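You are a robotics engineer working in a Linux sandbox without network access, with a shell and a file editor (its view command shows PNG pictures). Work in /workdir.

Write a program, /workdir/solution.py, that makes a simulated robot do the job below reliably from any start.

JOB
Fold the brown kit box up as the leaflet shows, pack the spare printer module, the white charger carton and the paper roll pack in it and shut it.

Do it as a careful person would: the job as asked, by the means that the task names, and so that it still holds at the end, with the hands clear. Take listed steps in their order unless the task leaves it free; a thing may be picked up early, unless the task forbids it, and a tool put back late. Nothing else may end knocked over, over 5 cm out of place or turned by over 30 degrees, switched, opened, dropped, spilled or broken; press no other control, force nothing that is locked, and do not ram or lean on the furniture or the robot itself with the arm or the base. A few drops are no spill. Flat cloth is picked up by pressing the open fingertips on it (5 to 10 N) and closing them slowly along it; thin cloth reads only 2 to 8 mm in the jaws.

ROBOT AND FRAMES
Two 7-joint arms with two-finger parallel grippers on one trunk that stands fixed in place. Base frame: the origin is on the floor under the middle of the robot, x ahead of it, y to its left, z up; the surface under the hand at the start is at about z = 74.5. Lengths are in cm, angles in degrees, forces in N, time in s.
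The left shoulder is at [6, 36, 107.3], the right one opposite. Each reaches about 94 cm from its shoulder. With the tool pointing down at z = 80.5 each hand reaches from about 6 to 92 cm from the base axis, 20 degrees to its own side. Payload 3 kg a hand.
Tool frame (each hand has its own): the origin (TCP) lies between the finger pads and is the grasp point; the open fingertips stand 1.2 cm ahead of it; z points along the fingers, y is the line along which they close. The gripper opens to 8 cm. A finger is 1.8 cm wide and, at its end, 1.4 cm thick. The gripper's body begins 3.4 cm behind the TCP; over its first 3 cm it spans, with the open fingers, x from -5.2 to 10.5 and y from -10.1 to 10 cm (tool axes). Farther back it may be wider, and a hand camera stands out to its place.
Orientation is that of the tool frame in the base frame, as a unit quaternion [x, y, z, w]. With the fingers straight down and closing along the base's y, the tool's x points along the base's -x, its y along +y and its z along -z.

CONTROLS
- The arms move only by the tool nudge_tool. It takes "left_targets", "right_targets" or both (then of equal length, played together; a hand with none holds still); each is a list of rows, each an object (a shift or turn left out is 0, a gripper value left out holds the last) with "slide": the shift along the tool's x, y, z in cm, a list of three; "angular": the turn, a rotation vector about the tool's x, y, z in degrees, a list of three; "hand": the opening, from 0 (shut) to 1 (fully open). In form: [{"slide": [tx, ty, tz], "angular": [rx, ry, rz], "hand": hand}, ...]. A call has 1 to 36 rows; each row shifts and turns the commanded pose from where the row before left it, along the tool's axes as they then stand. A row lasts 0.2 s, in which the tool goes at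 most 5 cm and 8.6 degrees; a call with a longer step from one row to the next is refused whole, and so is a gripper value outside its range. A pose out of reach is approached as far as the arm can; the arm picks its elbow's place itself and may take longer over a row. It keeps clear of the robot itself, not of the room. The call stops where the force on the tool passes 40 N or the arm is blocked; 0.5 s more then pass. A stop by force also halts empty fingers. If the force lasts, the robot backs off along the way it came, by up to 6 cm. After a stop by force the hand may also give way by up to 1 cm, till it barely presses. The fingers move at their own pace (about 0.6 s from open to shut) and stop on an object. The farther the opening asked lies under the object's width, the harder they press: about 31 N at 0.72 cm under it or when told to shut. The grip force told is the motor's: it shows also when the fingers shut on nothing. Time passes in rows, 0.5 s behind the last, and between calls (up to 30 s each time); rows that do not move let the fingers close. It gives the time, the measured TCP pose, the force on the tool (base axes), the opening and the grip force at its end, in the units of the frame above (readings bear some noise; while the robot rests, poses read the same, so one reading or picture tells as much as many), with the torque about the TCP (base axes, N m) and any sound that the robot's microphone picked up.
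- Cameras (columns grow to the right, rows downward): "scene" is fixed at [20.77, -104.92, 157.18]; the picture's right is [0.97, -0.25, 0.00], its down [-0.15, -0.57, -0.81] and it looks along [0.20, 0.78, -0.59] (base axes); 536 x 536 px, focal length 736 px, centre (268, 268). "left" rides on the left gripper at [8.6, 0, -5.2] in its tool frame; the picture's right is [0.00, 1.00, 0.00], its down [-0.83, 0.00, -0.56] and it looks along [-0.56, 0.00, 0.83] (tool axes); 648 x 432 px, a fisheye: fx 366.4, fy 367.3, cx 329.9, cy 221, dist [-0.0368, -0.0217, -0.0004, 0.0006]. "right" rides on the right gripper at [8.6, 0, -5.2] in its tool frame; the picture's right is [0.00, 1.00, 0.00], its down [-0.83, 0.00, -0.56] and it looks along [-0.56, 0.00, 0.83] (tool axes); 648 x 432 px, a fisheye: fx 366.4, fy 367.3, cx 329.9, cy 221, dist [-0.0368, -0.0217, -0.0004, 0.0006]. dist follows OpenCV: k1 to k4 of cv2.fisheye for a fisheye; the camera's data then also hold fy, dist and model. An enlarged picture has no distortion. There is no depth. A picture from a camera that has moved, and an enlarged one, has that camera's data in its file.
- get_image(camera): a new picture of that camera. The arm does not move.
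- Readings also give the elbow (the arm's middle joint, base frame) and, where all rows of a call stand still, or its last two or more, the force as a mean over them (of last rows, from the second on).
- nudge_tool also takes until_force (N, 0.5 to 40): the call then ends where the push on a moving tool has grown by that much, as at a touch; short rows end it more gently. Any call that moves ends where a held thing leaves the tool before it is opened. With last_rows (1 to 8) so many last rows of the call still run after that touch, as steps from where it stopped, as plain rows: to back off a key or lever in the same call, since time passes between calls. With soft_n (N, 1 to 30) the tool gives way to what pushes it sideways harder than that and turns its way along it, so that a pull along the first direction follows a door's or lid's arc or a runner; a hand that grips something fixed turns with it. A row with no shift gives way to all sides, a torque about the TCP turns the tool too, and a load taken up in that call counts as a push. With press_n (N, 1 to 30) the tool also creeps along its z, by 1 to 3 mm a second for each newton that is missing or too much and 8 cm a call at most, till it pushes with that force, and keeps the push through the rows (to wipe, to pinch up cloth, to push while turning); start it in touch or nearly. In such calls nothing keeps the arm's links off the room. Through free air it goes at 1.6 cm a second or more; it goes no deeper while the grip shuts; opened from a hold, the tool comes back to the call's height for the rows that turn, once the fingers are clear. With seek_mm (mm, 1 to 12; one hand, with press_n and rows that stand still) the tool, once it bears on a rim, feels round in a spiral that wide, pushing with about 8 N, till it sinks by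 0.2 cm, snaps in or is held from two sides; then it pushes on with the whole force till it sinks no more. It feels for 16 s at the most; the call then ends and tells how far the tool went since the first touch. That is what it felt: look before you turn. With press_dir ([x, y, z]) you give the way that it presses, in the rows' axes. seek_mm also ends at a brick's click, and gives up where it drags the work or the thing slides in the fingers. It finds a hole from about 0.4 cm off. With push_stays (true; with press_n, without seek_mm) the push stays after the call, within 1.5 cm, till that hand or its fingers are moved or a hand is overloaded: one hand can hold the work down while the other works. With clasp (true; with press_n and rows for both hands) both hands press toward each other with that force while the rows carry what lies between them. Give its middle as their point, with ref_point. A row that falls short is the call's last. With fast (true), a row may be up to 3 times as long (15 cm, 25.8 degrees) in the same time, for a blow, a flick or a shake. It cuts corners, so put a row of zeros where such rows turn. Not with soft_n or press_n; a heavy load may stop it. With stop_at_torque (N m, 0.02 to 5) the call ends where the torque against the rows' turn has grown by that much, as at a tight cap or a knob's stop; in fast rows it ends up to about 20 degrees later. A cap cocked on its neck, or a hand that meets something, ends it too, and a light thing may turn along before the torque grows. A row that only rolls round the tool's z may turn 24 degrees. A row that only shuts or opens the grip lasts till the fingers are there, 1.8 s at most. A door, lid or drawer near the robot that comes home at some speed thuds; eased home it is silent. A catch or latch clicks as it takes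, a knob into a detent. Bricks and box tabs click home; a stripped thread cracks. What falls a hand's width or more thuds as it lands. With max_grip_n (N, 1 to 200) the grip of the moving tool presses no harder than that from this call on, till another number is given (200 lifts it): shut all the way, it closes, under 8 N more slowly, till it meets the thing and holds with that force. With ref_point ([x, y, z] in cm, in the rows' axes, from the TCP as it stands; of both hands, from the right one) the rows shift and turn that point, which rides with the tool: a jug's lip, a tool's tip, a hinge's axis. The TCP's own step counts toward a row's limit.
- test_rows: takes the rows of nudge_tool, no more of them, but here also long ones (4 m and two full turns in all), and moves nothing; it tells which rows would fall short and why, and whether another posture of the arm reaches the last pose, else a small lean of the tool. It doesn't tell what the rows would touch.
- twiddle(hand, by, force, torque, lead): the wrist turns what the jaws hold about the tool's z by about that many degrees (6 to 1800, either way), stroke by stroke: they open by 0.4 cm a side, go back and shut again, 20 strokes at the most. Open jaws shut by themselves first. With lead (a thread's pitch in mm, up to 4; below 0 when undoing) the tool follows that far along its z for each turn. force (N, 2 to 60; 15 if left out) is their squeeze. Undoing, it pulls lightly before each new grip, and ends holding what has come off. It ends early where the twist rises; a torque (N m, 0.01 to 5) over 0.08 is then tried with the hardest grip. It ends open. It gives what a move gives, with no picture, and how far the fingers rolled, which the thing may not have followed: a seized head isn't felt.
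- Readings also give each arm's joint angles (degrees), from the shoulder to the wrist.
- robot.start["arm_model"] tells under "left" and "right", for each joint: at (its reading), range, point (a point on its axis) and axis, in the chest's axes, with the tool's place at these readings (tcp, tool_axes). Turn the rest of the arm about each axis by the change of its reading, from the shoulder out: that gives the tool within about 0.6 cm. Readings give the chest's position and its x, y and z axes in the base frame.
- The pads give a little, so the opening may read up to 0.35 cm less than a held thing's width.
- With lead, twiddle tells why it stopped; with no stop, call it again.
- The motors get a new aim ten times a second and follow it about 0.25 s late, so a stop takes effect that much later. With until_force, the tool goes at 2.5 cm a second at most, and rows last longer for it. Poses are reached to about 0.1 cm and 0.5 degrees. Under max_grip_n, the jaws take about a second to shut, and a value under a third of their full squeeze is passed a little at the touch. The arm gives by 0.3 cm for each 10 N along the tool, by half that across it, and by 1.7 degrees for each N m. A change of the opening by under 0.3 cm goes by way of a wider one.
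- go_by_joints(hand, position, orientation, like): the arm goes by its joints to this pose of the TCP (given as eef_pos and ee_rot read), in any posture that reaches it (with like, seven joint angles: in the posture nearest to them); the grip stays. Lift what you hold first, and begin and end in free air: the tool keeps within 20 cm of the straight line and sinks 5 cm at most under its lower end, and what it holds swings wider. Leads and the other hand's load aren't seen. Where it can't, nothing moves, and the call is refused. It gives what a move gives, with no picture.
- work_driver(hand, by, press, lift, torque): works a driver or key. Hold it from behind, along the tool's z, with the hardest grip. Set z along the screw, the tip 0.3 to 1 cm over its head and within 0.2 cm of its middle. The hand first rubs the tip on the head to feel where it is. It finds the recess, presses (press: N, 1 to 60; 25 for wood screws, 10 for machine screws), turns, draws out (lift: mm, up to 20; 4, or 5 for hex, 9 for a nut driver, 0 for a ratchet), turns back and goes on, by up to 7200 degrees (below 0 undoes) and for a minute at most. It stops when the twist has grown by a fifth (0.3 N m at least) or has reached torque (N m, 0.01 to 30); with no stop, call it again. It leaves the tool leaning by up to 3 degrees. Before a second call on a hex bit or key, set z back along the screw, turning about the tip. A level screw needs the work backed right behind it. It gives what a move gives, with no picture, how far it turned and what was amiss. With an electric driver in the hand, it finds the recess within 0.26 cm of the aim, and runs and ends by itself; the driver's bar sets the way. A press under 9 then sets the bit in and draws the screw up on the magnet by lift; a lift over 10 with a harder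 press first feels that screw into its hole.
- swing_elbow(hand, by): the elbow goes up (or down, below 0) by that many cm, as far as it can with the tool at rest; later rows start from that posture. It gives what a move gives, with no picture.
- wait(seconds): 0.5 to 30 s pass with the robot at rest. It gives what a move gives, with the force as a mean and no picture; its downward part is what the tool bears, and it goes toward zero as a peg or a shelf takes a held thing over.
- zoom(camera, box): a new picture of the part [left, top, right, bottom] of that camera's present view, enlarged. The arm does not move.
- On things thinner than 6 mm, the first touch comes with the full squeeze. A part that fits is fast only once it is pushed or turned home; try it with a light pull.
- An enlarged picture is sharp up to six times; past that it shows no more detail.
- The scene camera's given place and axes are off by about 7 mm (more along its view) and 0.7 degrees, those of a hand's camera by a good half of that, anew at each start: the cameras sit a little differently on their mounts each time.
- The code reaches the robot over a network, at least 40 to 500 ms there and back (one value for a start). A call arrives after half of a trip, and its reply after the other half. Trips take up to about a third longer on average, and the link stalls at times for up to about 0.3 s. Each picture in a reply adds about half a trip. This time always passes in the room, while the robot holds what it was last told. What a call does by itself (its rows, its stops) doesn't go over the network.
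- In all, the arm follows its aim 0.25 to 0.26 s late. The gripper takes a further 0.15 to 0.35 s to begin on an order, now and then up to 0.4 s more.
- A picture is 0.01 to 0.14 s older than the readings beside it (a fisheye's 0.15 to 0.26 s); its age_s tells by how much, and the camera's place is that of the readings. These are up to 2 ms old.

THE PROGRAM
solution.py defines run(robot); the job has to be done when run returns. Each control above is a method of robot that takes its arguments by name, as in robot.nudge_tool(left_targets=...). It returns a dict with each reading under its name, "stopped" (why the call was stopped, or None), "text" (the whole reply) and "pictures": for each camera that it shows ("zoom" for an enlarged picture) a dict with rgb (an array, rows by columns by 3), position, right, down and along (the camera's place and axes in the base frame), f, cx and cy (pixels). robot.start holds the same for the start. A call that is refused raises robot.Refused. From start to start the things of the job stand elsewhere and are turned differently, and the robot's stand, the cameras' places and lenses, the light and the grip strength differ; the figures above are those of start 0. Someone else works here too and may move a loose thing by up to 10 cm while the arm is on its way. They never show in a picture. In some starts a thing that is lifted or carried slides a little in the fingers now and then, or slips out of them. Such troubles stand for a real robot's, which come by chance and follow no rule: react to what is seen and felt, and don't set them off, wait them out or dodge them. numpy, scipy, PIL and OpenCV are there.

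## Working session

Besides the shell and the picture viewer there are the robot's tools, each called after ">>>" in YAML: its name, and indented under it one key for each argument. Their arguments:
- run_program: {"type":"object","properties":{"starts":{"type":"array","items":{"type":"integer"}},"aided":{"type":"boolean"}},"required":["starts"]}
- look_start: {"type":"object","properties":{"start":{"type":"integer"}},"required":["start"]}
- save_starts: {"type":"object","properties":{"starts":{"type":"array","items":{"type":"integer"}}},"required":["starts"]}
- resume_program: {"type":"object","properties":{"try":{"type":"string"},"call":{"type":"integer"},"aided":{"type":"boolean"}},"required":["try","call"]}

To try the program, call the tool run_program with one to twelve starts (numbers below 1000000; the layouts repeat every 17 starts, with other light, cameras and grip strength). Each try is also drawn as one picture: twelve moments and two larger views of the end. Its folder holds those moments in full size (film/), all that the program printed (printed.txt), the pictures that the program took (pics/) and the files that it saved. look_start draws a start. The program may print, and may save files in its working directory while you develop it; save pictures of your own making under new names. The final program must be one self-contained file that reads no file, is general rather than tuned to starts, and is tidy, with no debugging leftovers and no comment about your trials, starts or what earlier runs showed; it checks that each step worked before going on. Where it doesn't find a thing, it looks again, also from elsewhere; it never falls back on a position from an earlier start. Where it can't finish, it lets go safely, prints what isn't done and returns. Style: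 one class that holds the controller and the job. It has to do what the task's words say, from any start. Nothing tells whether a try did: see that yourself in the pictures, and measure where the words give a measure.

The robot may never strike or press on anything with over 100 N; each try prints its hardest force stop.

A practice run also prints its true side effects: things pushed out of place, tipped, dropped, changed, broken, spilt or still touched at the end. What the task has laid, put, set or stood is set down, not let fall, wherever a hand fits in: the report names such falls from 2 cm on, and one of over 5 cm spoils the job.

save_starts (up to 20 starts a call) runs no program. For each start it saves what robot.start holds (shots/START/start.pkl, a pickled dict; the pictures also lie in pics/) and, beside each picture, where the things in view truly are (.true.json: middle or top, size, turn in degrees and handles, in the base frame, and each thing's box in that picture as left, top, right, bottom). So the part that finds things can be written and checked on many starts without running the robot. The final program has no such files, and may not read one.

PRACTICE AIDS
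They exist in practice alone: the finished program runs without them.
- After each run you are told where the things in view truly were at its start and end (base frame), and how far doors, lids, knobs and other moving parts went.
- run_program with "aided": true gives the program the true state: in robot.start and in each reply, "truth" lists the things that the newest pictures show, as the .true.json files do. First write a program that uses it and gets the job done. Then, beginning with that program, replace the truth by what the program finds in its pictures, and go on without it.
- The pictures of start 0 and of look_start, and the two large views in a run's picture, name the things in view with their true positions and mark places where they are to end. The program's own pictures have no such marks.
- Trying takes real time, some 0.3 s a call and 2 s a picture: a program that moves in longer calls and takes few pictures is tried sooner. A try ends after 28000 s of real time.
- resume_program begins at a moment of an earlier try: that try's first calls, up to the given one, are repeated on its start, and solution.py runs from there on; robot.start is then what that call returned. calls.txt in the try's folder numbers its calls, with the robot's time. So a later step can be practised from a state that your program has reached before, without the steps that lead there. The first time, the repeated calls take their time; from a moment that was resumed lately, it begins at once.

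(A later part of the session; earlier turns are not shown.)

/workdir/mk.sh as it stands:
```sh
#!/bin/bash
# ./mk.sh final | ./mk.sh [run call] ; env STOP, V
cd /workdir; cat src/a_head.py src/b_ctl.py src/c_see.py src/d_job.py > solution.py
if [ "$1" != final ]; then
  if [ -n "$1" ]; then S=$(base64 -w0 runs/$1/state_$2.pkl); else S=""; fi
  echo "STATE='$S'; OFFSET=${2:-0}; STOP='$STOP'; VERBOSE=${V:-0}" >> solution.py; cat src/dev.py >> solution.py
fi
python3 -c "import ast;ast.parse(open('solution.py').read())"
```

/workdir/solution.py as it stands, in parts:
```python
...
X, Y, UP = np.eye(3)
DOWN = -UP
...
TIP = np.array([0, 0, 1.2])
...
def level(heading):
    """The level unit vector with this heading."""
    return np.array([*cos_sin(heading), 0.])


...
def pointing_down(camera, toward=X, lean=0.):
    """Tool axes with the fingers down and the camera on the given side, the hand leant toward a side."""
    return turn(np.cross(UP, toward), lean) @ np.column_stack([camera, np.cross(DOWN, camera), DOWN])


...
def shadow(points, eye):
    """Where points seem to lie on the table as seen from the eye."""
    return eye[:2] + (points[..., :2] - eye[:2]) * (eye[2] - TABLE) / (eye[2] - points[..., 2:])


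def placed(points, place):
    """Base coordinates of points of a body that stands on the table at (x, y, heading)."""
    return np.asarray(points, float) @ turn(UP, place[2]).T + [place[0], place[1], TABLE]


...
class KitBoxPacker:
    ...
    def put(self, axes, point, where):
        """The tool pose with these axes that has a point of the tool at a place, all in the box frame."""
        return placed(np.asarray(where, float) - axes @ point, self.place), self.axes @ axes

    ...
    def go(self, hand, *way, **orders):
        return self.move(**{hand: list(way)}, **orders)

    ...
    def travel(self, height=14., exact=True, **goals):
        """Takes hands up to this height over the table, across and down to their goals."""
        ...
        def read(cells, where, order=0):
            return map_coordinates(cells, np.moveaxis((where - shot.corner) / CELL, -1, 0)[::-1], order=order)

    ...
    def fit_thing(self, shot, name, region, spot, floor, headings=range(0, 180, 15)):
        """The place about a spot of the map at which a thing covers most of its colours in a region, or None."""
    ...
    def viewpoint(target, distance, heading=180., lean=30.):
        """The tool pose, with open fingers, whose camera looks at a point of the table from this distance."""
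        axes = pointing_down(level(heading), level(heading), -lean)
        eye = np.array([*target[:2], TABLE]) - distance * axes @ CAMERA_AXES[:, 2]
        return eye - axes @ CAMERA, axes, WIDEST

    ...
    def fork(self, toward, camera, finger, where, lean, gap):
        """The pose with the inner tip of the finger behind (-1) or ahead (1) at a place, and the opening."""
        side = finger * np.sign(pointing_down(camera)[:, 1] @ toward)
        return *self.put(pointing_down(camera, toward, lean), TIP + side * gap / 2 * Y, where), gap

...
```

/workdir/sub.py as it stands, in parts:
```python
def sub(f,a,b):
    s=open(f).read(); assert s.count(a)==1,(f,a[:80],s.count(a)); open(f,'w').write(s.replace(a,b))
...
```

```bash
cd /workdir; sed -n 431,840p src/d_job.py
```

```text
            facing = level(max(angle, 45)) * mirror
            return self.put(pointing_down(facing, facing, np.interp(angle, (30, 90, 130), (10, 6, 0))), TIP,
                            ((9.66, 7.55, 1.3) + 4 * level(angle + 90) + (1.04 + clearance) * level(angle)) * mirror)

        self.slide(name if side == 'far' else 'walls')
        self.travel(left=self.put(pointing_down(-X), TIP, (-8, 18, 13)))
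        self.pin('right', (4, -20), pointing_down(-Y), WIDEST, 16)
        self.swing_ear('left', pose_at, 4.2)
        self.shift('left', 5.5 * UP)
        self.go('left', *(self.put(pointing_down(sign * X), BACK_CORNER, (x * sign, 5, z))
                          for x, z in ((12.5, 7), (12.5, 3.8), (11, 3.8))))
        self.shift('left', -2 * sign * X, step=.3, until_force=2.5)
        self.shift('left', 1.5 * sign * X, step=.5)
        self.unpin('right')
        self.folds[name] = 88.
        self.look_at_box(name)
        return self.folds[name] > 45

    def fork(self, toward, camera, finger, where, lean, gap):
        """The pose with the inner tip of the finger behind (-1) or ahead (1) at a place, and the opening."""
        side = finger * np.sign(pointing_down(camera)[:, 1] @ toward)
        return *self.put(pointing_down(camera, toward, lean), TIP + side * gap / 2 * Y, where), gap

    def fold_front_wall(self):
        """Raises the front wall, rolls its inner wall over the ears and presses the tabs into their slots."""
        def behind_inner_wall(wall, bend, distance, lean):
            return self.put(pointing_down(Y, Y, lean), BACK_CORNER, (0, 7.88, CARD / 2) + 5.12 * upright(wall)
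                            + .7 * upright(wall + bend / 2) + distance * upright(wall + bend)
                            + CARD / 2 * upright(wall + bend - 90))

        def astride(y, z, lean, gap=4.3):
            return self.fork(Y, -X, -1, (-3.3, y, z), lean, gap)

        if self.folds['front wall'] < 80:
            self.clicks = 0
        elif self.clicks >= 2:
            return True
        self.slide('walls')
        self.pin('right', (4, -10.5), pointing_down(-X, Y, .5), WIDEST, 20)
        if self.folds['front wall'] < 20:
            self.peel('left', np.array([0, 7.88, CARD / 2]), Y, 10.77, 30, 20, 5)
            self.go('left', *(behind_inner_wall(wall, bend, 3.5, lean) for wall, bend, lean in (
                (28, 20, 20), (38, 25, 20), (50, 32, 18), (65, 40, 15), (80, 48, 15), (88, 58, 15), (88, 75, 15),
                (88, 92, 15))), step=1., rest=3)
            if np.linalg.norm(self.force('left')) < 2:
                raise RuntimeError('the front wall slipped off the fingers')
            self.go('left', *(behind_inner_wall(wall, bend, 3.5, 15) for wall, bend in ((80, 65), (60, 50), (38, 30))),
                    step=1.5)
            self.shift('left', (0, 2, 5))
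        self.fly('left', astride(15.5, 7.2, 20), 13.)
        self.go('left', *(astride(*stage) for stage in (
            (11, 8, 20), (8, 8.4, 20), (6.5, 7.7, 20), (5.2, 6.6, 20), (4.3, 5.4, 20), (4.1, 4.2, 12), (4, 2.8, 5),
            (4, 2, 0))), step=.7, rest=1)
        self.press_down('right', 5)  # lets the box settle between the jaws
        for gap, z in ((3.3, 1.5), (2.3, 1.), (1.4, 1.)):  # the fingertip stays on the inner wall's face
            self.go('left', astride(8.2 - gap, z, 0, gap), step=.3, rest=3)
        self.go('left', astride(7.55, 1.1, 0, 0), rest=4, max_grip_n=200)
        if .6 < self.reply['left_opening'] < 3:
            for _ in range(3):
                if self.clicks < 2:
                    self.go('left', astride(6.1, 1.3, -2, 3.), rest=3, max_grip_n=200)
                    self.go('left', astride(7.6, 1.3, -2, 0), rest=6)
                    self.stay('left', 14, **self.pressing('left', DOWN, 27))
                    self.stay('left', 10, max_grip_n=15, **self.pressing('left', DOWN, 25))
        self.grip('left', 3.2 if self.clicks else 6., max_grip_n=200)
        self.shift('left', 5.5 * UP, step=1.5, exact=False)
        self.unpin('right')
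        self.folds['front wall'] = 90.
        self.look_at_box('front wall')
        return self.clicks > 0 and self.folds['front wall'] > 80

    def fold_back_ear(self, side):
        sign, name = SIDES[side], f'{side} back ear'

        def pose_at(angle, clearance=0.):
            mirror = np.array([sign, -1, 1])
            facing = np.clip(angle, 80, 120) if side == 'near' else 85
            cos, sin = cos_sin(angle - facing)
            return self.put(pointing_down(level(facing) * mirror * sign), TIP, mirror * (
                (9.66, 7.55, 2.6) + 3.6 * level(angle + 90) + (.14 + .9 * cos + 2.1 * abs(sin) + clearance) * level(angle)))

        if side == 'near':
            self.slide('walls')
            self.pin('right', (6, -27), pointing_down(-X, X, 15), 5.6, 14)
            self.swing_ear('left', pose_at, 3.3)
            self.unpin('right')
        else:
            self.carry(name)
            self.press_down('left', 22)
            self.swing_ear('right', pose_at, 3.3)
        self.folds[name] = 87.
        self.look_at_box(name, middle=(0, -13))
        return self.folds[name] > 60

    # ------------------------------------------------------------------ holding the tray

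    def relax(self):
        """Takes the load off the left hand as it pinches a wall."""
        self.pinning['left'] = 0
        for _ in range(2):
            if np.linalg.norm(self.force('left')) > 3:
                position, axes = self.aim['left']
                self.go('left', (position + self.force('left') * (.015, .015, .028), axes), rest=2, until_force=40)
        self.sync('left')

    def release(self):
        self.relax()
        self.grip('left', 3.2)
        self.holding = False

    def carry(self, station):
        """Pinches the front wall, or before that is up the near side, and slides the box to a station."""
        if not self.holding:
            camera, spot = (-X, (-5, 7.55, 2)) if self.folds['front wall'] > 80 else (Y, (-9.6, 0, 2))
            self.travel(right=self.standby('right'))
            self.fly('left', (*self.put(pointing_down(camera), TIP, spot), 3.6), 9.)
            self.holding = True
            if not (.6 < self.grip('left', 0, max_grip_n=200) < 1.3 or camera is Y):
                raise RuntimeError('the front wall was not between the fingers')
        self.relax()
        if not self.is_at(station):
            point, axes = self.where('left'), self.axes.T @ self.aim['left'][1]
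            self.place = self.stations[station].copy()
            self.go('left', self.put(axes, np.zeros(3), point + .1 * UP), step=1.5, swing=3, rest=2)
            self.look_at_box(middle=(0, -13))
            self.relax()

    def tip_tray(self, angle):
        """Tips the pinched tray about its front edge, so that the lid leaves the table; gives the level pose."""
        self.relax()
        point, axes = self.where('left') + .1 * UP, self.axes.T @ self.aim['left'][1]
        tilt, edge = turn(-X, angle), 8 * Y
        self.go('left', self.put(tilt @ axes, np.zeros(3), edge + tilt @ (point - edge)), swing=2, rest=2)
        return self.put(axes, np.zeros(3), point)

    # ------------------------------------------------------------------ the lid

    def behind_lid(self, wall, lid, distance, lean=45., up_finger=0.):
        """The right hand's pose behind the lid, at a distance from its crease, for angles of wall and lid."""
        axes, normal = pointing_down(-Y, -Y, lean), upright(270 - wall - lid)
        point, proud = (BACK_CORNER - up_finger * UP, 0.) if up_finger else (TIP, .9 * abs(axes[:, 0] @ normal))
        return self.put(axes, point, (3, -7.88, CARD / 2) + 5.17 * upright(180 - wall)
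                        + distance * upright(180 - wall - lid) + (CARD / 2 + proud) * normal)

    def push_lid(self, *stages, **orders):
        self.go('right', *(self.behind_lid(*stage) for stage in stages), **orders)

    def approach_lid(self, stage, height=14.):
        position, axes = self.behind_lid(*stage)
        self.fly('right', (position - 4.5 * self.axes @ Y, axes, 6.), height)
        self.go('right', (position, axes), step=1, rest=1)

    def raise_back_wall(self, distance, *further):
        """Slides down behind the half-raised lid to near its crease and pushes the back wall upright.

        The fingers wipe to and fro on the way, or their friction would buckle the lid's crease.
        """
        stages = [(57, 35, distance), (58, 35, 10), (63, 35, 2.8), (77, 31, 3.2), (89, 30, 3.6), *further]
        rows = rows_along(self.aim['right'], [self.behind_lid(*stage) for stage in stages], .7, 8.)
        self.go('right', *((position + (1.5 if leg % 2 else -3.5) * self.axes @ X, axes)
                           for leg, (_, position, axes) in enumerate(rows)), rows[-1][1:], step=1.7, rest=6)

    def fold_back_wall(self):
        """Raises the back wall against the ears, then lays the lid out again for its wings and flap."""
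        self.carry('far wing')
        level_pose = self.tip_tray(9.5)
        self.approach_lid((7.5, 3.8, 19.1, 35, 2.6))
        self.go('left', level_pose, swing=2, rest=2)
        self.press_down('left', 22)
        self.push_lid(*((wall, .65 * wall, 19.4, 35, 2.6) for wall in (15, 24, 33)),
                      *((wall, .65 * wall, 16.1, 40) for wall in (42, 49, 56)), step=1.5, rest=1)
        self.raise_back_wall(15.5)
        raised = .6 < np.linalg.norm(self.force('right')) < 10  # more means that the lid has buckled and jammed
        self.push_lid((72, 30, 4), (66, 30, 9), (55, 28, 13, 40), (32, 16, 17, 40), step=2)
        self.shift('right', -5 * Y)
        arc = [self.put(pointing_down(-X), TIP, (0, -7.88, CARD) + 19 * upright(180 - angle))
               for angle in (76, 60, 45, 30, 15, 1.5)]
        self.fly('right', (*arc[0], 0), 27.)
        self.go('right', *arc[1:], step=1.5, rest=8)
        self.shift('right', 9 * UP, step=2)
        self.folds.update({'back wall': 2., 'lid': 6.})
        self.look_at_box(middle=(0, -13))
        return raised

    def pinch_over(self, crease, outward, camera, height):
        """Bends a panel of the lid by shutting the leaning jaws on its edge and rolling them over."""
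        def jaws(lean, z=height, out=0.):
            return self.put(turn(-X, 10) @ pointing_down(camera, outward, lean), TIP + 2.2 * UP,
                            crease + z * UP + out * outward + .25 * Y)

        level_pose = self.tip_tray(7)
        self.fly('right', (*jaws(30, 8, 1.3), WIDEST))
        self.go('right', jaws(30, out=1.3), jaws(30), step=1, rest=1)
        self.grip('right', 0)
        self.go('right', *map(jaws, (15, 0, -15, -30)), swing=5, rest=1)
        self.go('right', jaws(0), jaws(15), (*jaws(15), 5.), swing=6, rest=3)
        self.go('left', level_pose, swing=2, rest=2)

    def fold_wing(self, side):
        """Creases a wing of the lid nearly flat, so that it springs back to square."""
        outward, name = SIDES[side] * X, f'{side} wing'
        crease = 9.2 * outward - 22 * Y

        def ahead(out, z, lean):
            return self.fork(outward, -Y, 1, crease + out * outward + z * UP, lean, 5.)

        self.carry('far wing' if side == 'far' else 'lid')
        if self.folds[name] < 45:
            self.pinch_over(crease, outward, -Y, 2.)
        else:
            self.fly('right', ahead(3.8, 3, 0), 10.)
        self.press_down('left', 26)
        self.go('right', ahead(2.2, 3.8, 0), ahead(0, 3.8, -8), ahead(-2.2, 3.3, -10), step=.8, rest=1)
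        self.go('right', ahead(-3.6, 2.2, -7), ahead(-4.4, 1.2, -4), step=.6, rest=15)
        self.go('right', ahead(-3.5, 3, -4), ahead(-1, 5, -4), ahead(.5, 7, 0), ahead(.5, 12, 0), step=1.5)
        self.folds[name] = 92.
        self.look_at_box(name, middle=(0, -16))
        return self.folds[name] > 85

    def fold_flap(self):
        """Creases the flap only part of the way: its spring against the front wall keeps the lid shut."""
        self.carry('lid')
        self.pinch_over(-27.85 * Y, -Y, -X, 3.)
        self.shift('right', 9 * UP, step=1.5)
        self.folds['flap'] = 62.
        self.look_at_box('flap', middle=(0, -16))
        return self.folds['flap'] > 35

    # ------------------------------------------------------------------ packing and shutting

    def is_packed(self, name):
        """Tells whether a thing was last seen in its place in the tray."""
        place, wanted = self.things[name], placed((*THINGS[name].place, 0), self.place)
        askew = (place[2] - self.place[2] + 90) % 180 - 90
        return np.linalg.norm(place[:2] - wanted[:2]) < .9 and abs(askew) < 10

    def pack(self, last):
        """Packs the things in their order as far as this one; after a mishap each is looked at again."""
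        if self.holding:
            self.release()
            self.look_at_box()
        if self.dropped:
            self.retrieve()
        while last not in self.packed:
            name = list(THINGS)[len(self.packed)]
            if not self.stow(name):
                return False
            self.packed.append(name)
        return True

    def stow(self, name):
        """Puts a thing in its place in the tray unless it lies there; tells whether it is seen there."""
        thing = THINGS[name]
        self.look_at_thing(name)
        if self.is_packed(name):
            return True
        if self.is_awkward(name):
            self.put_aside(name, self.look_for_things([name]))
            self.look_at_thing(name)
        grasp = self.grasps(name)[0]
        self.pick(grasp)
        tip = (thing.place[0] + thing.off, thing.place[1], CARD + thing.size[2] - thing.depth)
        self.set_down(grasp, self.put(pointing_down(-X), TIP, tip))
        self.things[name] = np.array([*placed((*thing.place, 0), self.place)[:2], self.place[2]])
        shot = self.look('left', self.place, 32)
        if not self.locate(shot):
            self.look_at_box()
        place = self.find_thing(shot, name, near=self.things[name], floor=CARD)
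        if place is None:
            return False
        self.things[name] = place
        return self.is_packed(name)

    def block_tray(self):
        """Holds the tray by the top of its front wall, with the left hand leant out of the lid's way."""
        if np.any(np.abs(self.place - self.stations['lid']) > (2.5, 2.5, 6)):
            self.slide('lid')
        self.travel(right=self.standby('right'))
        position, axes = self.put(pointing_down(Y, Y, 42), CAMERA_CORNER, (-4, 7.9, 6.1))
        self.fly('left', (position + .5 * UP, axes, 1.6))
        self.sync('left')
        self.go('left', (position, axes), rest=1)
        self.touch_down('left', 18)

    def lift_lid(self):
        """Swings the lid upright by the crease of its flap, then walks the two fingers over that crease."""
        def rocked(distance, ahead, lower):
            position, axes = self.behind_lid(56, 38, distance, 40, .2)
            spin = self.axes @ turn(UP, 14 * ahead) @ turn(Y, 14 * lower) @ self.axes.T
            return position + (axes - spin @ axes) @ BACK_CORNER, spin @ axes

        wall = self.folds['back wall']
        lid = max(self.folds['lid'], 9 - wall)
        self.approach_lid((wall, lid, 14.8, 35, .2), 26.)
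        self.push_lid(*((*angles, 14.8, 35, .2) for angles in ((15, 22), (30, 27), (43, 32))
                        if sum(angles) > wall + lid), (56, 38, 14.8, 35, .2), step=1.5, rest=1)
        self.sync('right')
        self.go('right', rocked(14.8, -1, 0), rocked(13.8, -1, 1), rocked(13.8, 1, 1), rocked(12.8, 1, 0), swing=5)

    def shut(self):
        """Swings the lid over, tucks the flap in behind the front wall and presses the lid home."""
        def on_flap(lid, flap, distance):
            return self.fork(Y, -X, 1, (-2, -7.88, 5.31) + 14.8 * upright(lid) + distance * upright(lid - flap)
                             + CARD / 2 * upright(lid - flap + 90), 27, 4.)

        def backstop(y, z):
            return self.put(pointing_down(-Y, -Y, 30), BACK_CORNER, (3, y, z))

        self.look_at_box(middle=(0, -13))
        self.block_tray()
        self.lift_lid()
        self.folds.update({'back wall': 20., 'lid': 30.})
        self.raise_back_wall(12.5, (89, 43, 5))
        self.unpin('left')
        self.shift('left', (0, 7, 3.5))
        self.push_lid((88, 53, 5), (88, 63, 5), step=.4, rest=1)
        position, axes, gap = on_flap(45, 62, 3)
        self.go('left', (position + self.axes @ (-2, 8, -1), axes, gap), (position + self.axes @ (-4, 7, 9), axes), rest=2)
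        self.folds.update({'back wall': 89., 'lid': 60.})
        if not self.locate(self.shoot('left', self.place), 'lid') or self.folds['lid'] < 30:
            raise RuntimeError('the lid is not seen leaning over the tray')
        self.push_lid((88, 63, 5), step=.4, rest=1)
        position, axes, gap = on_flap(45, 62, 3)
        self.go('left', (position + self.axes @ (0, 2, 0), axes), rest=1)
        self.sync('left')
        self.go('left', *(on_flap(lid, 62, 3) for lid in (38, 31, 23)), step=1, rest=1)
        self.shift('right', (0, -.7, 1.2), step=.6)
        self.go('right', backstop(-9.5, 7.5), backstop(-9.5, 4.2), step=1, rest=1)
        self.sync('left', 'right')
        self.go('right', backstop(-8.02, 4.2), step=.5, rest=1)
        for bend in (111, 121):
            if not self.go('left', *(on_flap(*stage) for stage in (
                    (23, 80, 2.8), (22, 95, 2.6), (21, bend, 2.5), (17, bend, 2.5), (13, bend - 3, 2.5))),
                    step=.3, rest=2, until_force=9):
                break
            self.go('left', on_flap(22, 95, 2.6), step=.5)
        else:
            raise RuntimeError('the flap does not go in behind the front wall')
        rear = self.where('left', TIP - gap / 2 * Y)
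        self.go('left', self.fork(Y, -X, -1, rear, 10, gap), self.fork(Y, -X, -1, rear - .8 * UP, -4, gap), swing=4, rest=1)
        self.shift('left', (5.1 - self.where('left', TIP)[2]) * UP, step=.3, until_force=10)
        self.shift('left', 4 * UP, step=.5)
        self.shift('right', -3 * Y, step=.5)
        self.folds.update({'back wall': 88., 'lid': 94., 'flap': 86.})
        self.look_at_box('lid', middle=(0, 3), heading=265., lean=5.)
        return self.folds['back wall'] + self.folds['lid'] > 176

    # ------------------------------------------------------------------ the job

    def steps(self):
        """The job in its order: what is to be done, the method, its arguments and the creases that it bends."""
        return [
            ('find the blank', self.survey, (), ()),
            ('clear the work area', self.clear_the_way, (), ()),
            *((f'fold the {side} side', self.fold_side, (side,), (f'{side} side',)) for side in SIDES),
            *((f'fold the {side} front ear', self.fold_front_ear, (side,), (f'{side} front ear',))
              for side in ('far', 'near')),
            ('fold and lock the front wall', self.fold_front_wall, (), ('front wall',)),
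            *((f'fold the {side} back ear', self.fold_back_ear, (side,), (f'{side} back ear',)) for side in SIDES),
            ('fold the back wall', self.fold_back_wall, (), ('back wall', 'lid')),
            ('fold the far wing', self.fold_wing, ('far',), ('far wing',)),
            ('fold the flap', self.fold_flap, (), ('flap',)),
            ('fold the near wing', self.fold_wing, ('near',), ('near wing',)),
            *((f'pack the {name}', self.pack, (name,), ()) for name in THINGS),
            ('shut the lid', self.shut, (), ('back wall', 'lid', 'flap')),
        ]

    def attempt(self, what, step, arguments, creases):
        """Does a step till its check is met; after a mishap it lets go and looks at the box anew."""
        for _ in range(5):
            try:
                if step(*arguments):
                    return True
                print(f'{what}: did not take')
            except Exception as trouble:
                print(f'{what}: {trouble}')
                self.recover(creases)
        return False

    def recover(self, creases):
        self.packed = []
        for _ in range(2):
            try:
                self.let_go()
                if self.stations:
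                    self.look_at_box(*creases)
                return
            except Exception as trouble:
                print(f'while letting go: {trouble}')

    def work(self):
        steps = self.steps()
        while steps and self.attempt(*steps[0]):
            steps.pop(0)
        try:
            self.let_go()
        except Exception as trouble:
            print(f'while letting go: {trouble}')
        print(f'Not done: {"; ".join(step[0] for step in steps)}.' if steps else 'The box is folded, packed and shut.')


def run(robot):
    KitBoxPacker(robot).work()
```

```bash
cd /workdir; cp -r src src_090; cat sub.py; awk 'length>120{print FILENAME":"FNR": "length": "$0}' src/a_head.py src/b_ctl.py src/c_see.py src/d_job.py; python3 -m pyflakes --version; python3 -m pycodestyle --version
```

```text
def sub(f,a,b):
    s=open(f).read(); assert s.count(a)==1,(f,a[:80],s.count(a)); open(f,'w').write(s.replace(a,b))
def between(f,a,b,new):
    s=open(f).read(); assert s.count(a)==1,(f,a,s.count(a)); i=s.index(a); j=s.index(b,i); open(f,'w').write(s[:i]+new+s[j:])
A,B,S,J='src/a_head.py','src/b_ctl.py','src/c_see.py','src/d_job.py'
src/c_see.py:285: 124:             result = minimize(misfit, values, (sides,), 'Nelder-Mead', options=dict(initial_simplex=simplex, maxfev=rounds))
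src/d_job.py:31: 121:         self.travel(exact=False, left=self.viewpoint((52, 20), 52, lean=15), right=self.viewpoint(overview, 52, lean=15))
src/d_job.py:174: 121:         seen = self.fit_thing(shot, name, region, shadow(placed(height / 2 * DOWN, place), shot.eye), -height, place[2:])
src/d_job.py:224: 124:         corners = [placed([(x, y, 0) for x in (-wide, wide) for y in (-33, front)], place) for place, wide, front in sweeps]
src/d_job.py:377: 127:         for roll, yaw, give in ((.35, 1, .05), (.7, 1, .15), (1, 1, .25), (1, .4, .4), (1, 0, .6), (1, -.4, .4), (1, -1, .25)):
src/d_job.py:412: 121:         self.go(worker, *map(under, np.linspace(135, 75, 5), np.linspace(4.2, 4.6, 5), np.linspace(28, 15, 5)), step=1.5)
src/d_job.py:510: 124:                 (9.66, 7.55, 2.6) + 3.6 * level(angle + 90) + (.14 + .9 * cos + 2.1 * abs(sin) + clearance) * level(angle)))
src/d_job.py:748: 123:         self.go('left', (position + self.axes @ (-2, 8, -1), axes, gap), (position + self.axes @ (-4, 7, 9), axes), rest=2)
src/d_job.py:770: 124:         self.go('left', self.fork(Y, -X, -1, rear, 10, gap), self.fork(Y, -X, -1, rear - .8 * UP, -4, gap), swing=4, rest=1)
python3.13: No module named pyflakes
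python3.13: No module named pycodestyle
```

```bash
cd /workdir; cat > /tmp/e.py <<'EOF'
exec(open('sub.py').read())
sub(S,"""            result = minimize(misfit, values, (sides,), 'Nelder-Mead', options=dict(initial_simplex=simplex, maxfev=rounds))
""","""            result = minimize(misfit, values, (sides,), 'Nelder-Mead',
                              options=dict(initial_simplex=simplex, maxfev=rounds))
""")
sub(J,"""        self.travel(exact=False, left=self.viewpoint((52, 20), 52, lean=15), right=self.viewpoint(overview, 52, lean=15))
""","""        self.travel(exact=False, left=self.viewpoint((52, 20), 52, lean=15),
                    right=self.viewpoint(overview, 52, lean=15))
""")
sub(J,"""        seen = self.fit_thing(shot, name, region, shadow(placed(height / 2 * DOWN, place), shot.eye), -height, place[2:])
""","""        spot = shadow(placed(height / 2 * DOWN, place), shot.eye)
        seen = self.fit_thing(shot, name, region, spot, -height, place[2:])
""")
sub(J,"""        corners = [placed([(x, y, 0) for x in (-wide, wide) for y in (-33, front)], place) for place, wide, front in sweeps]
""","""        corners = [placed([(x, y, 0) for x in (-wide, wide) for y in (-33, front)], place)
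                   for place, wide, front in sweeps]
""")
sub(J,"""        for roll, yaw, give in ((.35, 1, .05), (.7, 1, .15), (1, 1, .25), (1, .4, .4), (1, 0, .6), (1, -.4, .4), (1, -1, .25)):
""","""        for roll, yaw, give in ((.35, 1, .05), (.7, 1, .15), (1, 1, .25), (1, .4, .4), (1, 0, .6), (1, -.4, .4),
                                (1, -1, .25)):
""")
sub(J,"""        self.go(worker, *map(under, np.linspace(135, 75, 5), np.linspace(4.2, 4.6, 5), np.linspace(28, 15, 5)), step=1.5)
""","""        self.go(worker, *map(under, np.linspace(135, 75, 5), np.linspace(4.2, 4.6, 5), np.linspace(28, 15, 5)),
                step=1.5)
""")
sub(J,"""            return self.put(pointing_down(level(facing) * mirror * sign), TIP, mirror * (
                (9.66, 7.55, 2.6) + 3.6 * level(angle + 90) + (.14 + .9 * cos + 2.1 * abs(sin) + clearance) * level(angle)))
""","""            behind = .14 + .9 * cos + 2.1 * abs(sin) + clearance
            return self.put(pointing_down(level(facing) * mirror * sign), TIP,
                            mirror * ((9.66, 7.55, 2.6) + 3.6 * level(angle + 90) + behind * level(angle)))
""")
sub(J,"""        self.go('left', (position + self.axes @ (-2, 8, -1), axes, gap), (position + self.axes @ (-4, 7, 9), axes), rest=2)
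""","""        self.go('left', (position + self.axes @ (-2, 8, -1), axes, gap), (position + self.axes @ (-4, 7, 9), axes),
                rest=2)
""")
sub(J,"""        self.go('left', self.fork(Y, -X, -1, rear, 10, gap), self.fork(Y, -X, -1, rear - .8 * UP, -4, gap), swing=4, rest=1)
""","""        self.go('left', self.fork(Y, -X, -1, rear, 10, gap), self.fork(Y, -X, -1, rear - .8 * UP, -4, gap),
                swing=4, rest=1)
""")
EOF
python3 /tmp/e.py; ./mk.sh final; awk 'length>120' solution.py | wc -l; wc solution.py
python3 - <<'EOF'
import ast,re
src=open('/workdir/solution.py').read(); t=ast.parse(src)
names=[n.name for n in ast.walk(t) if isinstance(n,ast.FunctionDef)]
for n in set(names):
    if len(re.findall(r'\b'+n+r'\b',src))<2: print('unused def',n)
for n in t.body:
    if isinstance(n,ast.Assign):
        for x in ast.walk(n.targets[0]):
            if isinstance(x,ast.Name) and len(re.findall(r'\b'+x.id+r'\b',src))<2: print('unused const',x.id)
for f in ast.walk(t):
    if isinstance(f,ast.FunctionDef):
        st={x.id for x in ast.walk(f) if isinstance(x,ast.Name) and isinstance(x.ctx,ast.Store)}|{a.arg for a in f.args.args}
        ld={x.id for x in ast.walk(f) if isinstance(x,ast.Name) and isinstance(x.ctx,ast.Load)}
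        u=st-ld-{'_','self'}
        if u: print(f.name,u)
EOF
grep -n "truth\|open(" solution.py; ls runs/086_start51; head -5 runs/086_start51/calls.txt
```

```text
0
 1572 10185 86011 solution.py
unused def __init__
unused def run
unused const RED
calls.txt
film
film.png
joints.txt
log.txt
pics
printed.txt
solution.py
state_0.pkl
state_109.pkl
state_13.pkl
state_135.pkl
state_168.pkl
state_179.pkl
state_190.pkl
state_214.pkl
state_231.pkl
state_247.pkl
state_262.pkl
state_284.pkl
state_300.pkl
state_316.pkl
state_32.pkl
state_53.pkl
state_83.pkl
1 2.8 s nudge_tool
2 3.0 s get_image
3 3.4 s get_image
4 7.4 s nudge_tool
5 7.5 s get_image
```

>>> run_program:
  starts: [102,103,104,105,106,107,108,109,110,111,112,113]
  aided: false

```text
start 102: the program ran to its end; ended at 858 s after 372 calls; force stops 1, the hardest at 40 N; side effects: none; picture: runs/091_start102/film.png
truly, at the start (base frame, cm): brown kit box middle [42.0, -9.6, 74.6], turned 175.0 degrees; spare printer module middle [67.0, 12.7, 76.1], turned 109.0 degrees; brown kit box inside top [42.0, -9.8, 74.8], turned 175.0 degrees; white charger carton middle [32.3, 21.2, 75.9], turned -143.0 degrees; paper roll pack middle [46.4, 25.9, 76.0], turned 125.0 degrees; brown kit box left side middle [54.2, -10.7, 74.6], turned to 0.0 degrees (shut 90.0, open 0.0); brown kit box left back ear middle [53.3, -21.1, 74.6], turned to 0.0 degrees (shut 90.0, open 0.0); brown kit box left front ear middle [55.1, -0.2, 74.6], turned to -0.0 degrees (shut 90.0, open 0.0); brown kit box back wall middle [41.1, -20.1, 74.6], turned to -0.0 degrees (shut 90.0, open 0.0); leaflet middle [75.0, -16.0, 87.8], turned -83.0 degrees; brown kit box front wall middle [43.0, 0.8, 74.6], turned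 to -0.0 degrees (shut 90.0, open 0.0); brown kit box wall top middle [43.2, 3.7, 74.6], turned to -0.0 degrees (shut 90.0, open 0.0); brown kit box inner wall middle [43.4, 6.5, 74.6], turned to -0.0 degrees (shut 90.0, open 0.0); brown kit box left lid wing middle [51.4, -31.3, 74.6], turned to 0.0 degrees (shut 90.0, open 0.0); brown kit box right side middle [29.9, -8.6, 74.6], turned to 0.0 degrees (shut 90.0, open 0.0); brown kit box lid middle [40.3, -30.0, 74.6], turned to 0.0 degrees (shut 90.0, open 0.0)
truly, at the end (base frame, cm): brown kit box middle [50.1, -1.7, 74.6], turned 176.0 degrees; spare printer module middle [45.2, -0.2, 76.4], turned 177.0 degrees; brown kit box wall top middle [50.5, 5.9, 79.8], turned to 84.9 degrees (shut 90.0, open 0.0); long card divider middle [44.8, -70.5, 77.0], turned 0.0 degrees; brown kit box front wall middle [50.6, 6.2, 77.2], turned to 89.5 degrees (shut 90.0, open 0.0); brown kit box inner wall middle [50.5, 5.5, 77.3], turned to 94.3 degrees (shut 90.0, open 0.0); brown kit box lid flap middle [50.5, 5.0, 77.1], turned to 85.3 degrees (shut 90.0, open 0.0); short card divider middle [44.8, -75.0, 77.0], turned 0.0 degrees; divider holder middle [44.8, -75.0, 75.4], turned -90.0 degrees; brown kit box right side middle [40.4, -1.1, 77.2], turned to 90.0 degrees (shut 90.0, open 0.0); brown kit box lid middle [50.0, -2.4, 79.5], turned to 94.5 degrees (shut 90.0, open 0.0); brown kit box right lid wing middle [40.9, -1.6, 77.5], turned to 92.8 degrees (shut 90.0, open 0.0); short card divider middle [44.8, -79.5, 77.0], turned 0.0 degrees; brown kit box left side middle [59.7, -2.3, 77.2], turned to 89.9 degrees (shut 90.0, open 0.0)
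truly, parts that move: brown kit box left side turns from 90 (shut) to 0 (open) degrees: 0 at the start, 0 to 152.6 on the way, 89.9 at the end; brown kit box left back ear turns from 90 (shut) to 0 (open) degrees: 0 at the start, -50.1 to 152.9 on the way, 89.5 at the end; brown kit box left front ear turns from 90 (shut) to 0 (open) degrees: -0 at the start, -51.3 to 154.1 on the way, 89.6 at the end; brown kit box back wall turns from 90 (shut) to 0 (open) degrees: -0 at the start, -8.1 to 90.5 on the way, 87.6 at the end; brown kit box front wall turns from 90 (shut) to 0 (open) degrees: -0 at the start, -0 to 90.5 on the way, 89.5 at the end; brown kit box wall top turns from 90 (shut) to 0 (open) degrees: -0 at the start, -0 to 98.3 on the way, 84.9 at the end; brown kit box inner wall turns from 90 (shut) to 0 (open) degrees: -0 at the start, -0 to 108.6 on the way, 94.3 at the end; brown kit box left lid wing turns from 90 (shut) to 0 (open) degrees: 0 at the start, 0 to 163.9 on the way, 91.8 at the end
fold the far wing: stopped in row 2 (left hand): the force on the tool passed its limit at 40 N (the readings are from after the stop); the commanded pose is now the measured one
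The box is folded, packed and shut.

start 103: the program ran to its end; ended at 896 s after 372 calls; force stops 0; side effects: none; picture: runs/091_start103/film.png
truly, at the start (base frame, cm): brown kit box middle [51.8, -21.7, 74.6], turned 170.0 degrees; spare printer module middle [50.4, 9.1, 76.1], turned 137.0 degrees; brown kit box inside top [51.7, -21.9, 74.8], turned 170.0 degrees; white charger carton middle [37.9, 16.3, 75.9], turned -82.0 degrees; paper roll pack middle [33.8, 4.7, 76.0], turned -156.0 degrees; brown kit box back wall middle [49.9, -32.0, 74.6], turned to -0.0 degrees (shut 90.0, open 0.0); marker pen middle [86.8, 12.0, 75.4], turned 160.0 degrees; brown kit box left back ear middle [61.9, -34.2, 74.6], turned to 0.0 degrees (shut 90.0, open 0.0); brown kit box right back ear middle [37.9, -29.8, 74.6], turned to 0.0 degrees (shut 90.0, open 0.0); brown kit box left side middle [63.8, -23.9, 74.6], turned to 0.0 degrees (shut 90.0, open 0.0); brown kit box lid middle [48.1, -41.8, 74.6], turned to 0.0 degrees (shut 90.0, open 0.0); brown kit box right side middle [39.7, -19.5, 74.6], turned to 0.0 degrees (shut 90.0, open 0.0); brown kit box front wall middle [53.7, -11.4, 74.6], turned to -0.0 degrees (shut 90.0, open 0.0); brown kit box left lid wing middle [59.0, -44.2, 74.6], turned to 0.0 degrees (shut 90.0, open 0.0); brown kit box inner wall middle [54.7, -5.8, 74.6], turned to -0.0 degrees (shut 90.0, open 0.0); brown kit box right lid wing middle [37.0, -40.1, 74.6], turned to 0.0 degrees (shut 90.0, open 0.0)
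truly, at the end (base frame, cm): brown kit box middle [50.0, -1.5, 74.6], turned 176.0 degrees; spare printer module middle [45.4, -0.1, 76.4], turned 176.0 degrees; brown kit box wall top middle [50.5, 6.1, 79.8], turned to 81.8 degrees (shut 90.0, open 0.0); brown kit box right front ear middle [43.8, 6.5, 77.2], turned to 89.6 degrees (shut 90.0, open 0.0); brown kit box front wall middle [50.5, 6.4, 77.2], turned to 89.5 degrees (shut 90.0, open 0.0); brown kit box inner wall middle [50.5, 5.7, 77.3], turned to 97.3 degrees (shut 90.0, open 0.0); brown kit box lid flap middle [50.5, 5.3, 77.1], turned to 85.5 degrees (shut 90.0, open 0.0); brown kit box right side middle [40.4, -0.9, 77.2], turned to 89.9 degrees (shut 90.0, open 0.0); brown kit box lid middle [50.0, -2.2, 79.5], turned to 94.3 degrees (shut 90.0, open 0.0); brown kit box right lid wing middle [40.9, -1.4, 77.5], turned to 92.6 degrees (shut 90.0, open 0.0); long card divider middle [49.8, -80.5, 77.0], turned 0.0 degrees; brown kit box left side middle [59.7, -2.1, 77.2], turned to 89.6 degrees (shut 90.0, open 0.0); short card divider middle [49.8, -85.0, 77.0], turned 0.0 degrees
truly, parts that move: brown kit box back wall turns from 90 (shut) to 0 (open) degrees: -0 at the start, -11.7 to 90.5 on the way, 87.6 at the end; brown kit box left back ear turns from 90 (shut) to 0 (open) degrees: 0 at the start, -49 to 154 on the way, 89.5 at the end; brown kit box right back ear turns from 90 (shut) to 0 (open) degrees: 0 at the start, -50 to 155.1 on the way, 89.5 at the end; brown kit box left side turns from 90 (shut) to 0 (open) degrees: 0 at the start, 0 to 151.9 on the way, 89.6 at the end; brown kit box lid turns from 90 (shut) to 0 (open) degrees: 0 at the start, -0.5 to 94.3 on the way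, 94.3 at the end; brown kit box right side turns from 90 (shut) to 0 (open) degrees: 0 at the start, 0 to 152.2 on the way, 89.9 at the end; brown kit box front wall turns from 90 (shut) to 0 (open) degrees: -0 at the start, -0 to 90.5 on the way, 89.5 at the end; brown kit box left lid wing turns from 90 (shut) to 0 (open) degrees: 0 at the start, 0 to 163.8 on the way, 92.6 at the end
The box is folded, packed and shut.

start 104: the program ran to its end; ended at 951 s after 387 calls; force stops 1, the hardest at 40 N; side effects: none; picture: runs/091_start104/film.png
truly, at the start (base frame, cm): brown kit box middle [48.6, -14.1, 74.6], turned 167.0 degrees; spare printer module middle [54.5, 13.3, 76.1], turned 167.0 degrees; brown kit box inside top [48.6, -14.3, 74.8], turned 167.0 degrees; white charger carton middle [31.6, 4.3, 75.9], turned 112.0 degrees; paper roll pack middle [42.6, 13.5, 76.0], turned -54.0 degrees; leaflet middle [73.0, -26.8, 87.8], turned -95.0 degrees; brown kit box back wall middle [46.3, -24.3, 74.6], turned to -0.0 degrees (shut 90.0, open 0.0); brown kit box left back ear middle [58.2, -27.0, 74.6], turned to 0.0 degrees (shut 90.0, open 0.0); brown kit box left side middle [60.5, -16.8, 74.6], turned to 0.0 degrees (shut 90.0, open 0.0); brown kit box lid middle [44.1, -34.1, 74.6], turned to 0.0 degrees (shut 90.0, open 0.0); brown kit box left lid wing middle [54.9, -36.8, 74.6], turned to 0.0 degrees (shut 90.0, open 0.0); brown kit box right back ear middle [34.4, -21.6, 74.6], turned to 0.0 degrees (shut 90.0, open 0.0); brown kit box right side middle [36.7, -11.4, 74.6], turned to 0.0 degrees (shut 90.0, open 0.0); brown kit box right lid wing middle [33.2, -31.9, 74.6], turned to 0.0 degrees (shut 90.0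, open 0.0); marker pen middle [81.8, 12.0, 75.4], turned 160.0 degrees; brown kit box front wall middle [50.9, -3.9, 74.6], turned to -0.0 degrees (shut 90.0, open 0.0)
truly, at the end (base frame, cm): brown kit box middle [50.1, -1.4, 74.6], turned 176.0 degrees; spare printer module middle [45.4, 0.2, 76.4], turned 176.0 degrees; brown kit box wall top middle [50.6, 6.2, 79.8], turned to 84.5 degrees (shut 90.0, open 0.0); brown kit box front wall middle [50.7, 6.5, 77.2], turned to 89.5 degrees (shut 90.0, open 0.0); brown kit box inner wall middle [50.6, 5.8, 77.3], turned to 94.6 degrees (shut 90.0, open 0.0); brown kit box lid flap middle [50.6, 5.3, 77.0], turned to 85.0 degrees (shut 90.0, open 0.0); brown kit box right side middle [40.6, -0.8, 77.2], turned to 91.2 degrees (shut 90.0, open 0.0); brown kit box lid middle [50.1, -2.1, 79.4], turned to 94.7 degrees (shut 90.0, open 0.0); brown kit box right lid wing middle [41.0, -1.3, 77.5], turned to 91.9 degrees (shut 90.0, open 0.0); leaflet middle [73.0, -26.8, 87.8], turned -95.0 degrees; long card divider middle [44.8, -80.5, 77.0], turned 0.0 degrees; brown kit box left side middle [59.8, -2.1, 77.2], turned to 89.9 degrees (shut 90.0, open 0.0); short card divider middle [44.8, -85.0, 77.0], turned 0.0 degrees
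truly, parts that move: brown kit box back wall turns from 90 (shut) to 0 (open) degrees: -0 at the start, -6.3 to 90.5 on the way, 87.7 at the end; brown kit box left back ear turns from 90 (shut) to 0 (open) degrees: 0 at the start, -46.6 to 151.2 on the way, 89.5 at the end; brown kit box left side turns from 90 (shut) to 0 (open) degrees: 0 at the start, 0 to 151.8 on the way, 89.9 at the end; brown kit box lid turns from 90 (shut) to 0 (open) degrees: 0 at the start, -0.6 to 94.7 on the way, 94.7 at the end; brown kit box left lid wing turns from 90 (shut) to 0 (open) degrees: 0 at the start, 0 to 162.3 on the way, 91.4 at the end; brown kit box right back ear turns from 90 (shut) to 0 (open) degrees: 0 at the start, -56.4 to 155.6 on the way, 89.5 at the end; brown kit box right side turns from 90 (shut) to 0 (open) degrees: 0 at the start, 0 to 154 on the way, 91.2 at the end; brown kit box right lid wing turns from 90 (shut) to 0 (open) degrees: 0 at the start, 0 to 163.4 on the way, 91.9 at the end
The box is folded, packed and shut.

start 105: the program ran to its end; ended at 460 s after 196 calls; force stops 0; side effects: none; picture: runs/091_start105/film.png
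truly, at the start (base frame, cm): brown kit box middle [60.0, -9.9, 74.6], turned 175.0 degrees; spare printer module middle [67.6, 24.9, 76.1], turned 148.0 degrees; brown kit box inside top [60.0, -10.0, 74.8], turned 175.0 degrees; white charger carton middle [50.9, 13.4, 75.9], turned -171.0 degrees; paper roll pack middle [42.6, 27.2, 76.0], turned 110.0 degrees; brown kit box back wall middle [59.1, -20.3, 74.6], turned to -0.0 degrees (shut 90.0, open 0.0); brown kit box left side middle [72.2, -10.9, 74.6], turned to 0.0 degrees (shut 90.0, open 0.0); brown kit box left back ear middle [71.3, -21.3, 74.6], turned to 0.0 degrees (shut 90.0, open 0.0); brown kit box front wall middle [60.9, 0.6, 74.6], turned to -0.0 degrees (shut 90.0, open 0.0); brown kit box right side middle [47.8, -8.8, 74.6], turned to 0.0 degrees (shut 90.0, open 0.0); brown kit box right back ear middle [47.0, -19.2, 74.6], turned to 0.0 degrees (shut 90.0, open 0.0); leaflet middle [88.6, -10.7, 87.8], turned -78.0 degrees; brown kit box left front ear middle [73.0, -0.4, 74.6], turned to -0.0 degrees (shut 90.0, open 0.0); brown kit box lid middle [58.3, -30.2, 74.6], turned to 0.0 degrees (shut 90.0, open 0.0); brown kit box wall top middle [61.1, 3.5, 74.6], turned to -0.0 degrees (shut 90.0, open 0.0); brown kit box left lid wing middle [69.4, -31.5, 74.6], turned to 0.0 degrees (shut 90.0, open 0.0)
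truly, at the end (base frame, cm): brown kit box middle [45.6, -9.8, 74.6], turned 174.0 degrees; spare printer module middle [67.6, 24.9, 76.1], turned 148.0 degrees; brown kit box inside top [45.5, -10.0, 74.8], turned 174.0 degrees; white charger carton middle [51.1, 16.0, 75.9], turned 180.0 degrees; paper roll pack middle [42.6, 27.2, 76.0], turned 110.0 degrees; brown kit box lid flap middle [42.2, -39.6, 74.6], turned to 0.0 degrees (shut 90.0, open 0.0); brown kit box lid middle [43.3, -30.1, 74.7], turned to -0.1 degrees (shut 90.0, open 0.0); brown kit box left lid wing middle [54.3, -31.7, 74.7], turned to 0.0 degrees (shut 90.0, open 0.0); brown kit box right lid wing middle [32.1, -29.2, 74.7], turned to 0.1 degrees (shut 90.0, open 0.0); long card divider middle [54.8, -70.5, 77.0], turned 0.0 degrees; brown kit box inner wall middle [47.4, 6.3, 74.7], turned to -0.0 degrees (shut 90.0, open 0.0); brown kit box wall top middle [47.1, 3.4, 74.7], turned to -0.0 degrees (shut 90.0, open 0.0); short card divider middle [54.8, -75.0, 77.0], turned 0.0 degrees; brown kit box right front ear middle [36.5, 1.7, 77.2], turned to -9.9 degrees (shut 90.0, open 0.0); brown kit box back wall middle [44.4, -20.3, 74.7], turned to 0.1 degrees (shut 90.0, open 0.0); brown kit box right back ear middle [33.9, -18.9, 77.2], turned to -16.3 degrees (shut 90.0, open 0.0)
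truly, parts that move: brown kit box back wall turns from 90 (shut) to 0 (open) degrees: -0 at the start, -0 to 0.2 on the way, 0.1 at the end; brown kit box left side turns from 90 (shut) to 0 (open) degrees: 0 at the start, 0 to 0.2 on the way, 0.2 at the end; brown kit box left back ear turns from 90 (shut) to 0 (open) degrees: 0 at the start, 0 to 0.2 on the way, 0.2 at the end; brown kit box front wall turns from 90 (shut) to 0 (open) degrees: -0 at the start, -0 to 0.1 on the way, 0.1 at the end; brown kit box right side turns from 90 (shut) to 0 (open) degrees: 0 at the start, -0.3 to 148.1 on the way, 87.6 at the end; brown kit box right back ear turns from 90 (shut) to 0 (open) degrees: 0 at the start, -33.8 to 0.1 on the way, -16.3 at the end; brown kit box left front ear turns from 90 (shut) to 0 (open) degrees: -0 at the start, -0 to -0 on the way, -0 at the end; brown kit box lid turns from 90 (shut) to 0 (open) degrees: 0 at the start, -0.2 to 0.4 on the way, -0.1 at the end
fold the near side: did not take
fold the near side: the edge of the card was not felt
fold the near side: the edge of the card was not felt
fold the near side: the edge of the card was not felt
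fold the near side: the edge of the card was not felt
Not done: fold the near side; fold the far side; fold the far front ear; fold the near front ear; fold and lock the front wall; fold the near back ear; fold the far back ear; fold the back wall; fold the far wing; fold the flap; fold the near wing; pack the printer module; pack the charger carton; pack the paper roll pack; shut the lid.

start 106: the program ran to its end; ended at 789 s after 332 calls; force stops 1, the hardest at 40 N; side effects: none; picture: runs/091_start106/film.png
truly, at the start (base frame, cm): brown kit box middle [41.2, -12.5, 74.6], turned 163.0 degrees; spare printer module middle [60.2, 15.9, 76.1], turned -143.0 degrees; brown kit box inside top [41.2, -12.6, 74.8], turned 163.0 degrees; white charger carton middle [46.8, 19.5, 75.9], turned 86.0 degrees; paper roll pack middle [37.7, 16.5, 76.0], turned -37.0 degrees; leaflet middle [76.4, -18.3, 87.8], turned -87.0 degrees; brown kit box left back ear middle [49.9, -26.0, 74.6], turned to 0.0 degrees (shut 90.0, open 0.0); brown kit box left side middle [52.9, -16.0, 74.6], turned to 0.0 degrees (shut 90.0, open 0.0); brown kit box left lid wing middle [45.9, -35.6, 74.6], turned to 0.0 degrees (shut 90.0, open 0.0); brown kit box left front ear middle [55.9, -5.9, 74.6], turned to -0.0 degrees (shut 90.0, open 0.0); brown kit box back wall middle [38.2, -22.5, 74.6], turned to -0.0 degrees (shut 90.0, open 0.0); brown kit box lid middle [35.3, -32.0, 74.6], turned to -0.0 degrees (shut 90.0, open 0.0); brown kit box front wall middle [44.2, -2.4, 74.6], turned to -0.0 degrees (shut 90.0, open 0.0); brown kit box inner wall middle [45.9, 3.0, 74.6], turned to -0.0 degrees (shut 90.0, open 0.0); brown kit box wall top middle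 [45.1, 0.3, 74.6], turned to -0.0 degrees (shut 90.0, open 0.0); brown kit box lid flap middle [32.6, -41.1, 74.6], turned to 0.0 degrees (shut 90.0, open 0.0)
truly, at the end (base frame, cm): brown kit box middle [50.1, -1.5, 74.6], turned 176.0 degrees; spare printer module middle [45.2, -0.1, 76.4], turned 174.0 degrees; brown kit box wall top middle [50.6, 6.0, 79.8], turned to 82.9 degrees (shut 90.0, open 0.0); long card divider middle [44.8, -70.5, 77.0], turned 0.0 degrees; brown kit box front wall middle [50.6, 6.4, 77.2], turned to 89.5 degrees (shut 90.0, open 0.0); brown kit box inner wall middle [50.6, 5.7, 77.3], turned to 96.2 degrees (shut 90.0, open 0.0); brown kit box lid flap middle [50.6, 5.2, 77.0], turned to 85.1 degrees (shut 90.0, open 0.0); short card divider middle [44.8, -75.0, 77.0], turned 0.0 degrees; divider holder middle [44.8, -75.0, 75.4], turned -90.0 degrees; brown kit box right side middle [40.5, -0.9, 77.2], turned to 90.6 degrees (shut 90.0, open 0.0); brown kit box lid middle [50.1, -2.2, 79.4], turned to 94.7 degrees (shut 90.0, open 0.0); brown kit box right lid wing middle [41.0, -1.4, 77.5], turned to 92.4 degrees (shut 90.0, open 0.0); short card divider middle [44.8, -79.5, 77.0], turned 0.0 degrees; brown kit box left side middle [59.8, -2.2, 77.2], turned to 89.7 degrees (shut 90.0, open 0.0)
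truly, parts that move: brown kit box left back ear turns from 90 (shut) to 0 (open) degrees: 0 at the start, -53 to 150.6 on the way, 89.5 at the end; brown kit box left side turns from 90 (shut) to 0 (open) degrees: 0 at the start, 0 to 153.5 on the way, 89.7 at the end; brown kit box left lid wing turns from 90 (shut) to 0 (open) degrees: 0 at the start, 0 to 163.8 on the way, 92.2 at the end; brown kit box left front ear turns from 90 (shut) to 0 (open) degrees: -0 at the start, -54.3 to 153 on the way, 89.6 at the end; brown kit box back wall turns from 90 (shut) to 0 (open) degrees: -0 at the start, -5.6 to 90.5 on the way, 87.7 at the end; brown kit box lid turns from 90 (shut) to 0 (open) degrees: -0 at the start, -0.5 to 94.7 on the way, 94.7 at the end; brown kit box front wall turns from 90 (shut) to 0 (open) degrees: -0 at the start, -0 to 90.5 on the way, 89.5 at the end; brown kit box inner wall turns from 90 (shut) to 0 (open) degrees: -0 at the start, -0 to 110.6 on the way, 96.2 at the end
The box is folded, packed and shut.

start 107: the program ran to its end; ended at 793 s after 353 calls; force stops 1, the hardest at 40 N; side effects: none; picture: runs/091_start107/film.png
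truly, at the start (base frame, cm): brown kit box middle [48.4, -15.4, 74.6], turned -179.0 degrees; spare printer module middle [61.4, 11.8, 76.1], turned -77.0 degrees; brown kit box inside top [48.4, -15.6, 74.8], turned -179.0 degrees; white charger carton middle [47.5, 15.0, 75.9], turned 87.0 degrees; paper roll pack middle [49.7, 26.7, 76.0], turned 41.0 degrees; leaflet middle [78.9, -20.9, 87.8], turned -97.0 degrees; brown kit box left side middle [60.6, -15.1, 74.6], turned to 0.0 degrees (shut 90.0, open 0.0); brown kit box left back ear middle [60.8, -25.5, 74.6], turned to 0.0 degrees (shut 90.0, open 0.0); brown kit box left front ear middle [60.3, -4.6, 74.6], turned to -0.0 degrees (shut 90.0, open 0.0); brown kit box back wall middle [48.6, -25.9, 74.6], turned to -0.0 degrees (shut 90.0, open 0.0); brown kit box inner wall middle [48.0, 0.8, 74.6], turned to -0.0 degrees (shut 90.0, open 0.0); brown kit box left lid wing middle [60.0, -35.9, 74.6], turned to 0.0 degrees (shut 90.0, open 0.0); brown kit box front wall middle [48.1, -5.0, 74.6], turned to -0.0 degrees (shut 90.0, open 0.0); brown kit box wall top middle [48.0, -2.1, 74.6], turned to -0.0 degrees (shut 90.0, open 0.0); brown kit box lid middle [48.9, -35.9, 74.6], turned to 0.0 degrees (shut 90.0, open 0.0); brown kit box right side middle [36.2, -15.7, 74.6], turned to 0.0 degrees (shut 90.0, open 0.0)
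truly, at the end (base frame, cm): brown kit box middle [50.3, -1.0, 74.6], turned 178.0 degrees; spare printer module middle [45.6, 0.4, 76.4], turned -2.0 degrees; brown kit box wall top middle [50.6, 6.6, 79.8], turned to 86.1 degrees (shut 90.0, open 0.0); long card divider middle [49.8, -70.5, 77.0], turned 0.0 degrees; brown kit box front wall middle [50.6, 6.9, 77.2], turned to 89.5 degrees (shut 90.0, open 0.0); brown kit box inner wall middle [50.6, 6.2, 77.3], turned to 93.1 degrees (shut 90.0, open 0.0); brown kit box lid flap middle [50.6, 5.8, 77.1], turned to 85.2 degrees (shut 90.0, open 0.0); short card divider middle [49.8, -75.0, 77.0], turned 0.0 degrees; divider holder middle [49.8, -75.0, 75.4], turned -90.0 degrees; brown kit box lid middle [50.3, -1.7, 79.5], turned to 94.5 degrees (shut 90.0, open 0.0); brown kit box right side middle [40.6, -0.6, 77.2], turned to 89.8 degrees (shut 90.0, open 0.0); brown kit box right lid wing middle [41.2, -1.1, 77.5], turned to 93.0 degrees (shut 90.0, open 0.0); short card divider middle [49.8, -79.5, 77.0], turned 0.0 degrees; brown kit box left side middle [59.9, -1.4, 77.2], turned to 90.2 degrees (shut 90.0, open 0.0); brown kit box right back ear middle [43.2, -8.3, 77.2], turned to 89.5 degrees (shut 90.0, open 0.0)
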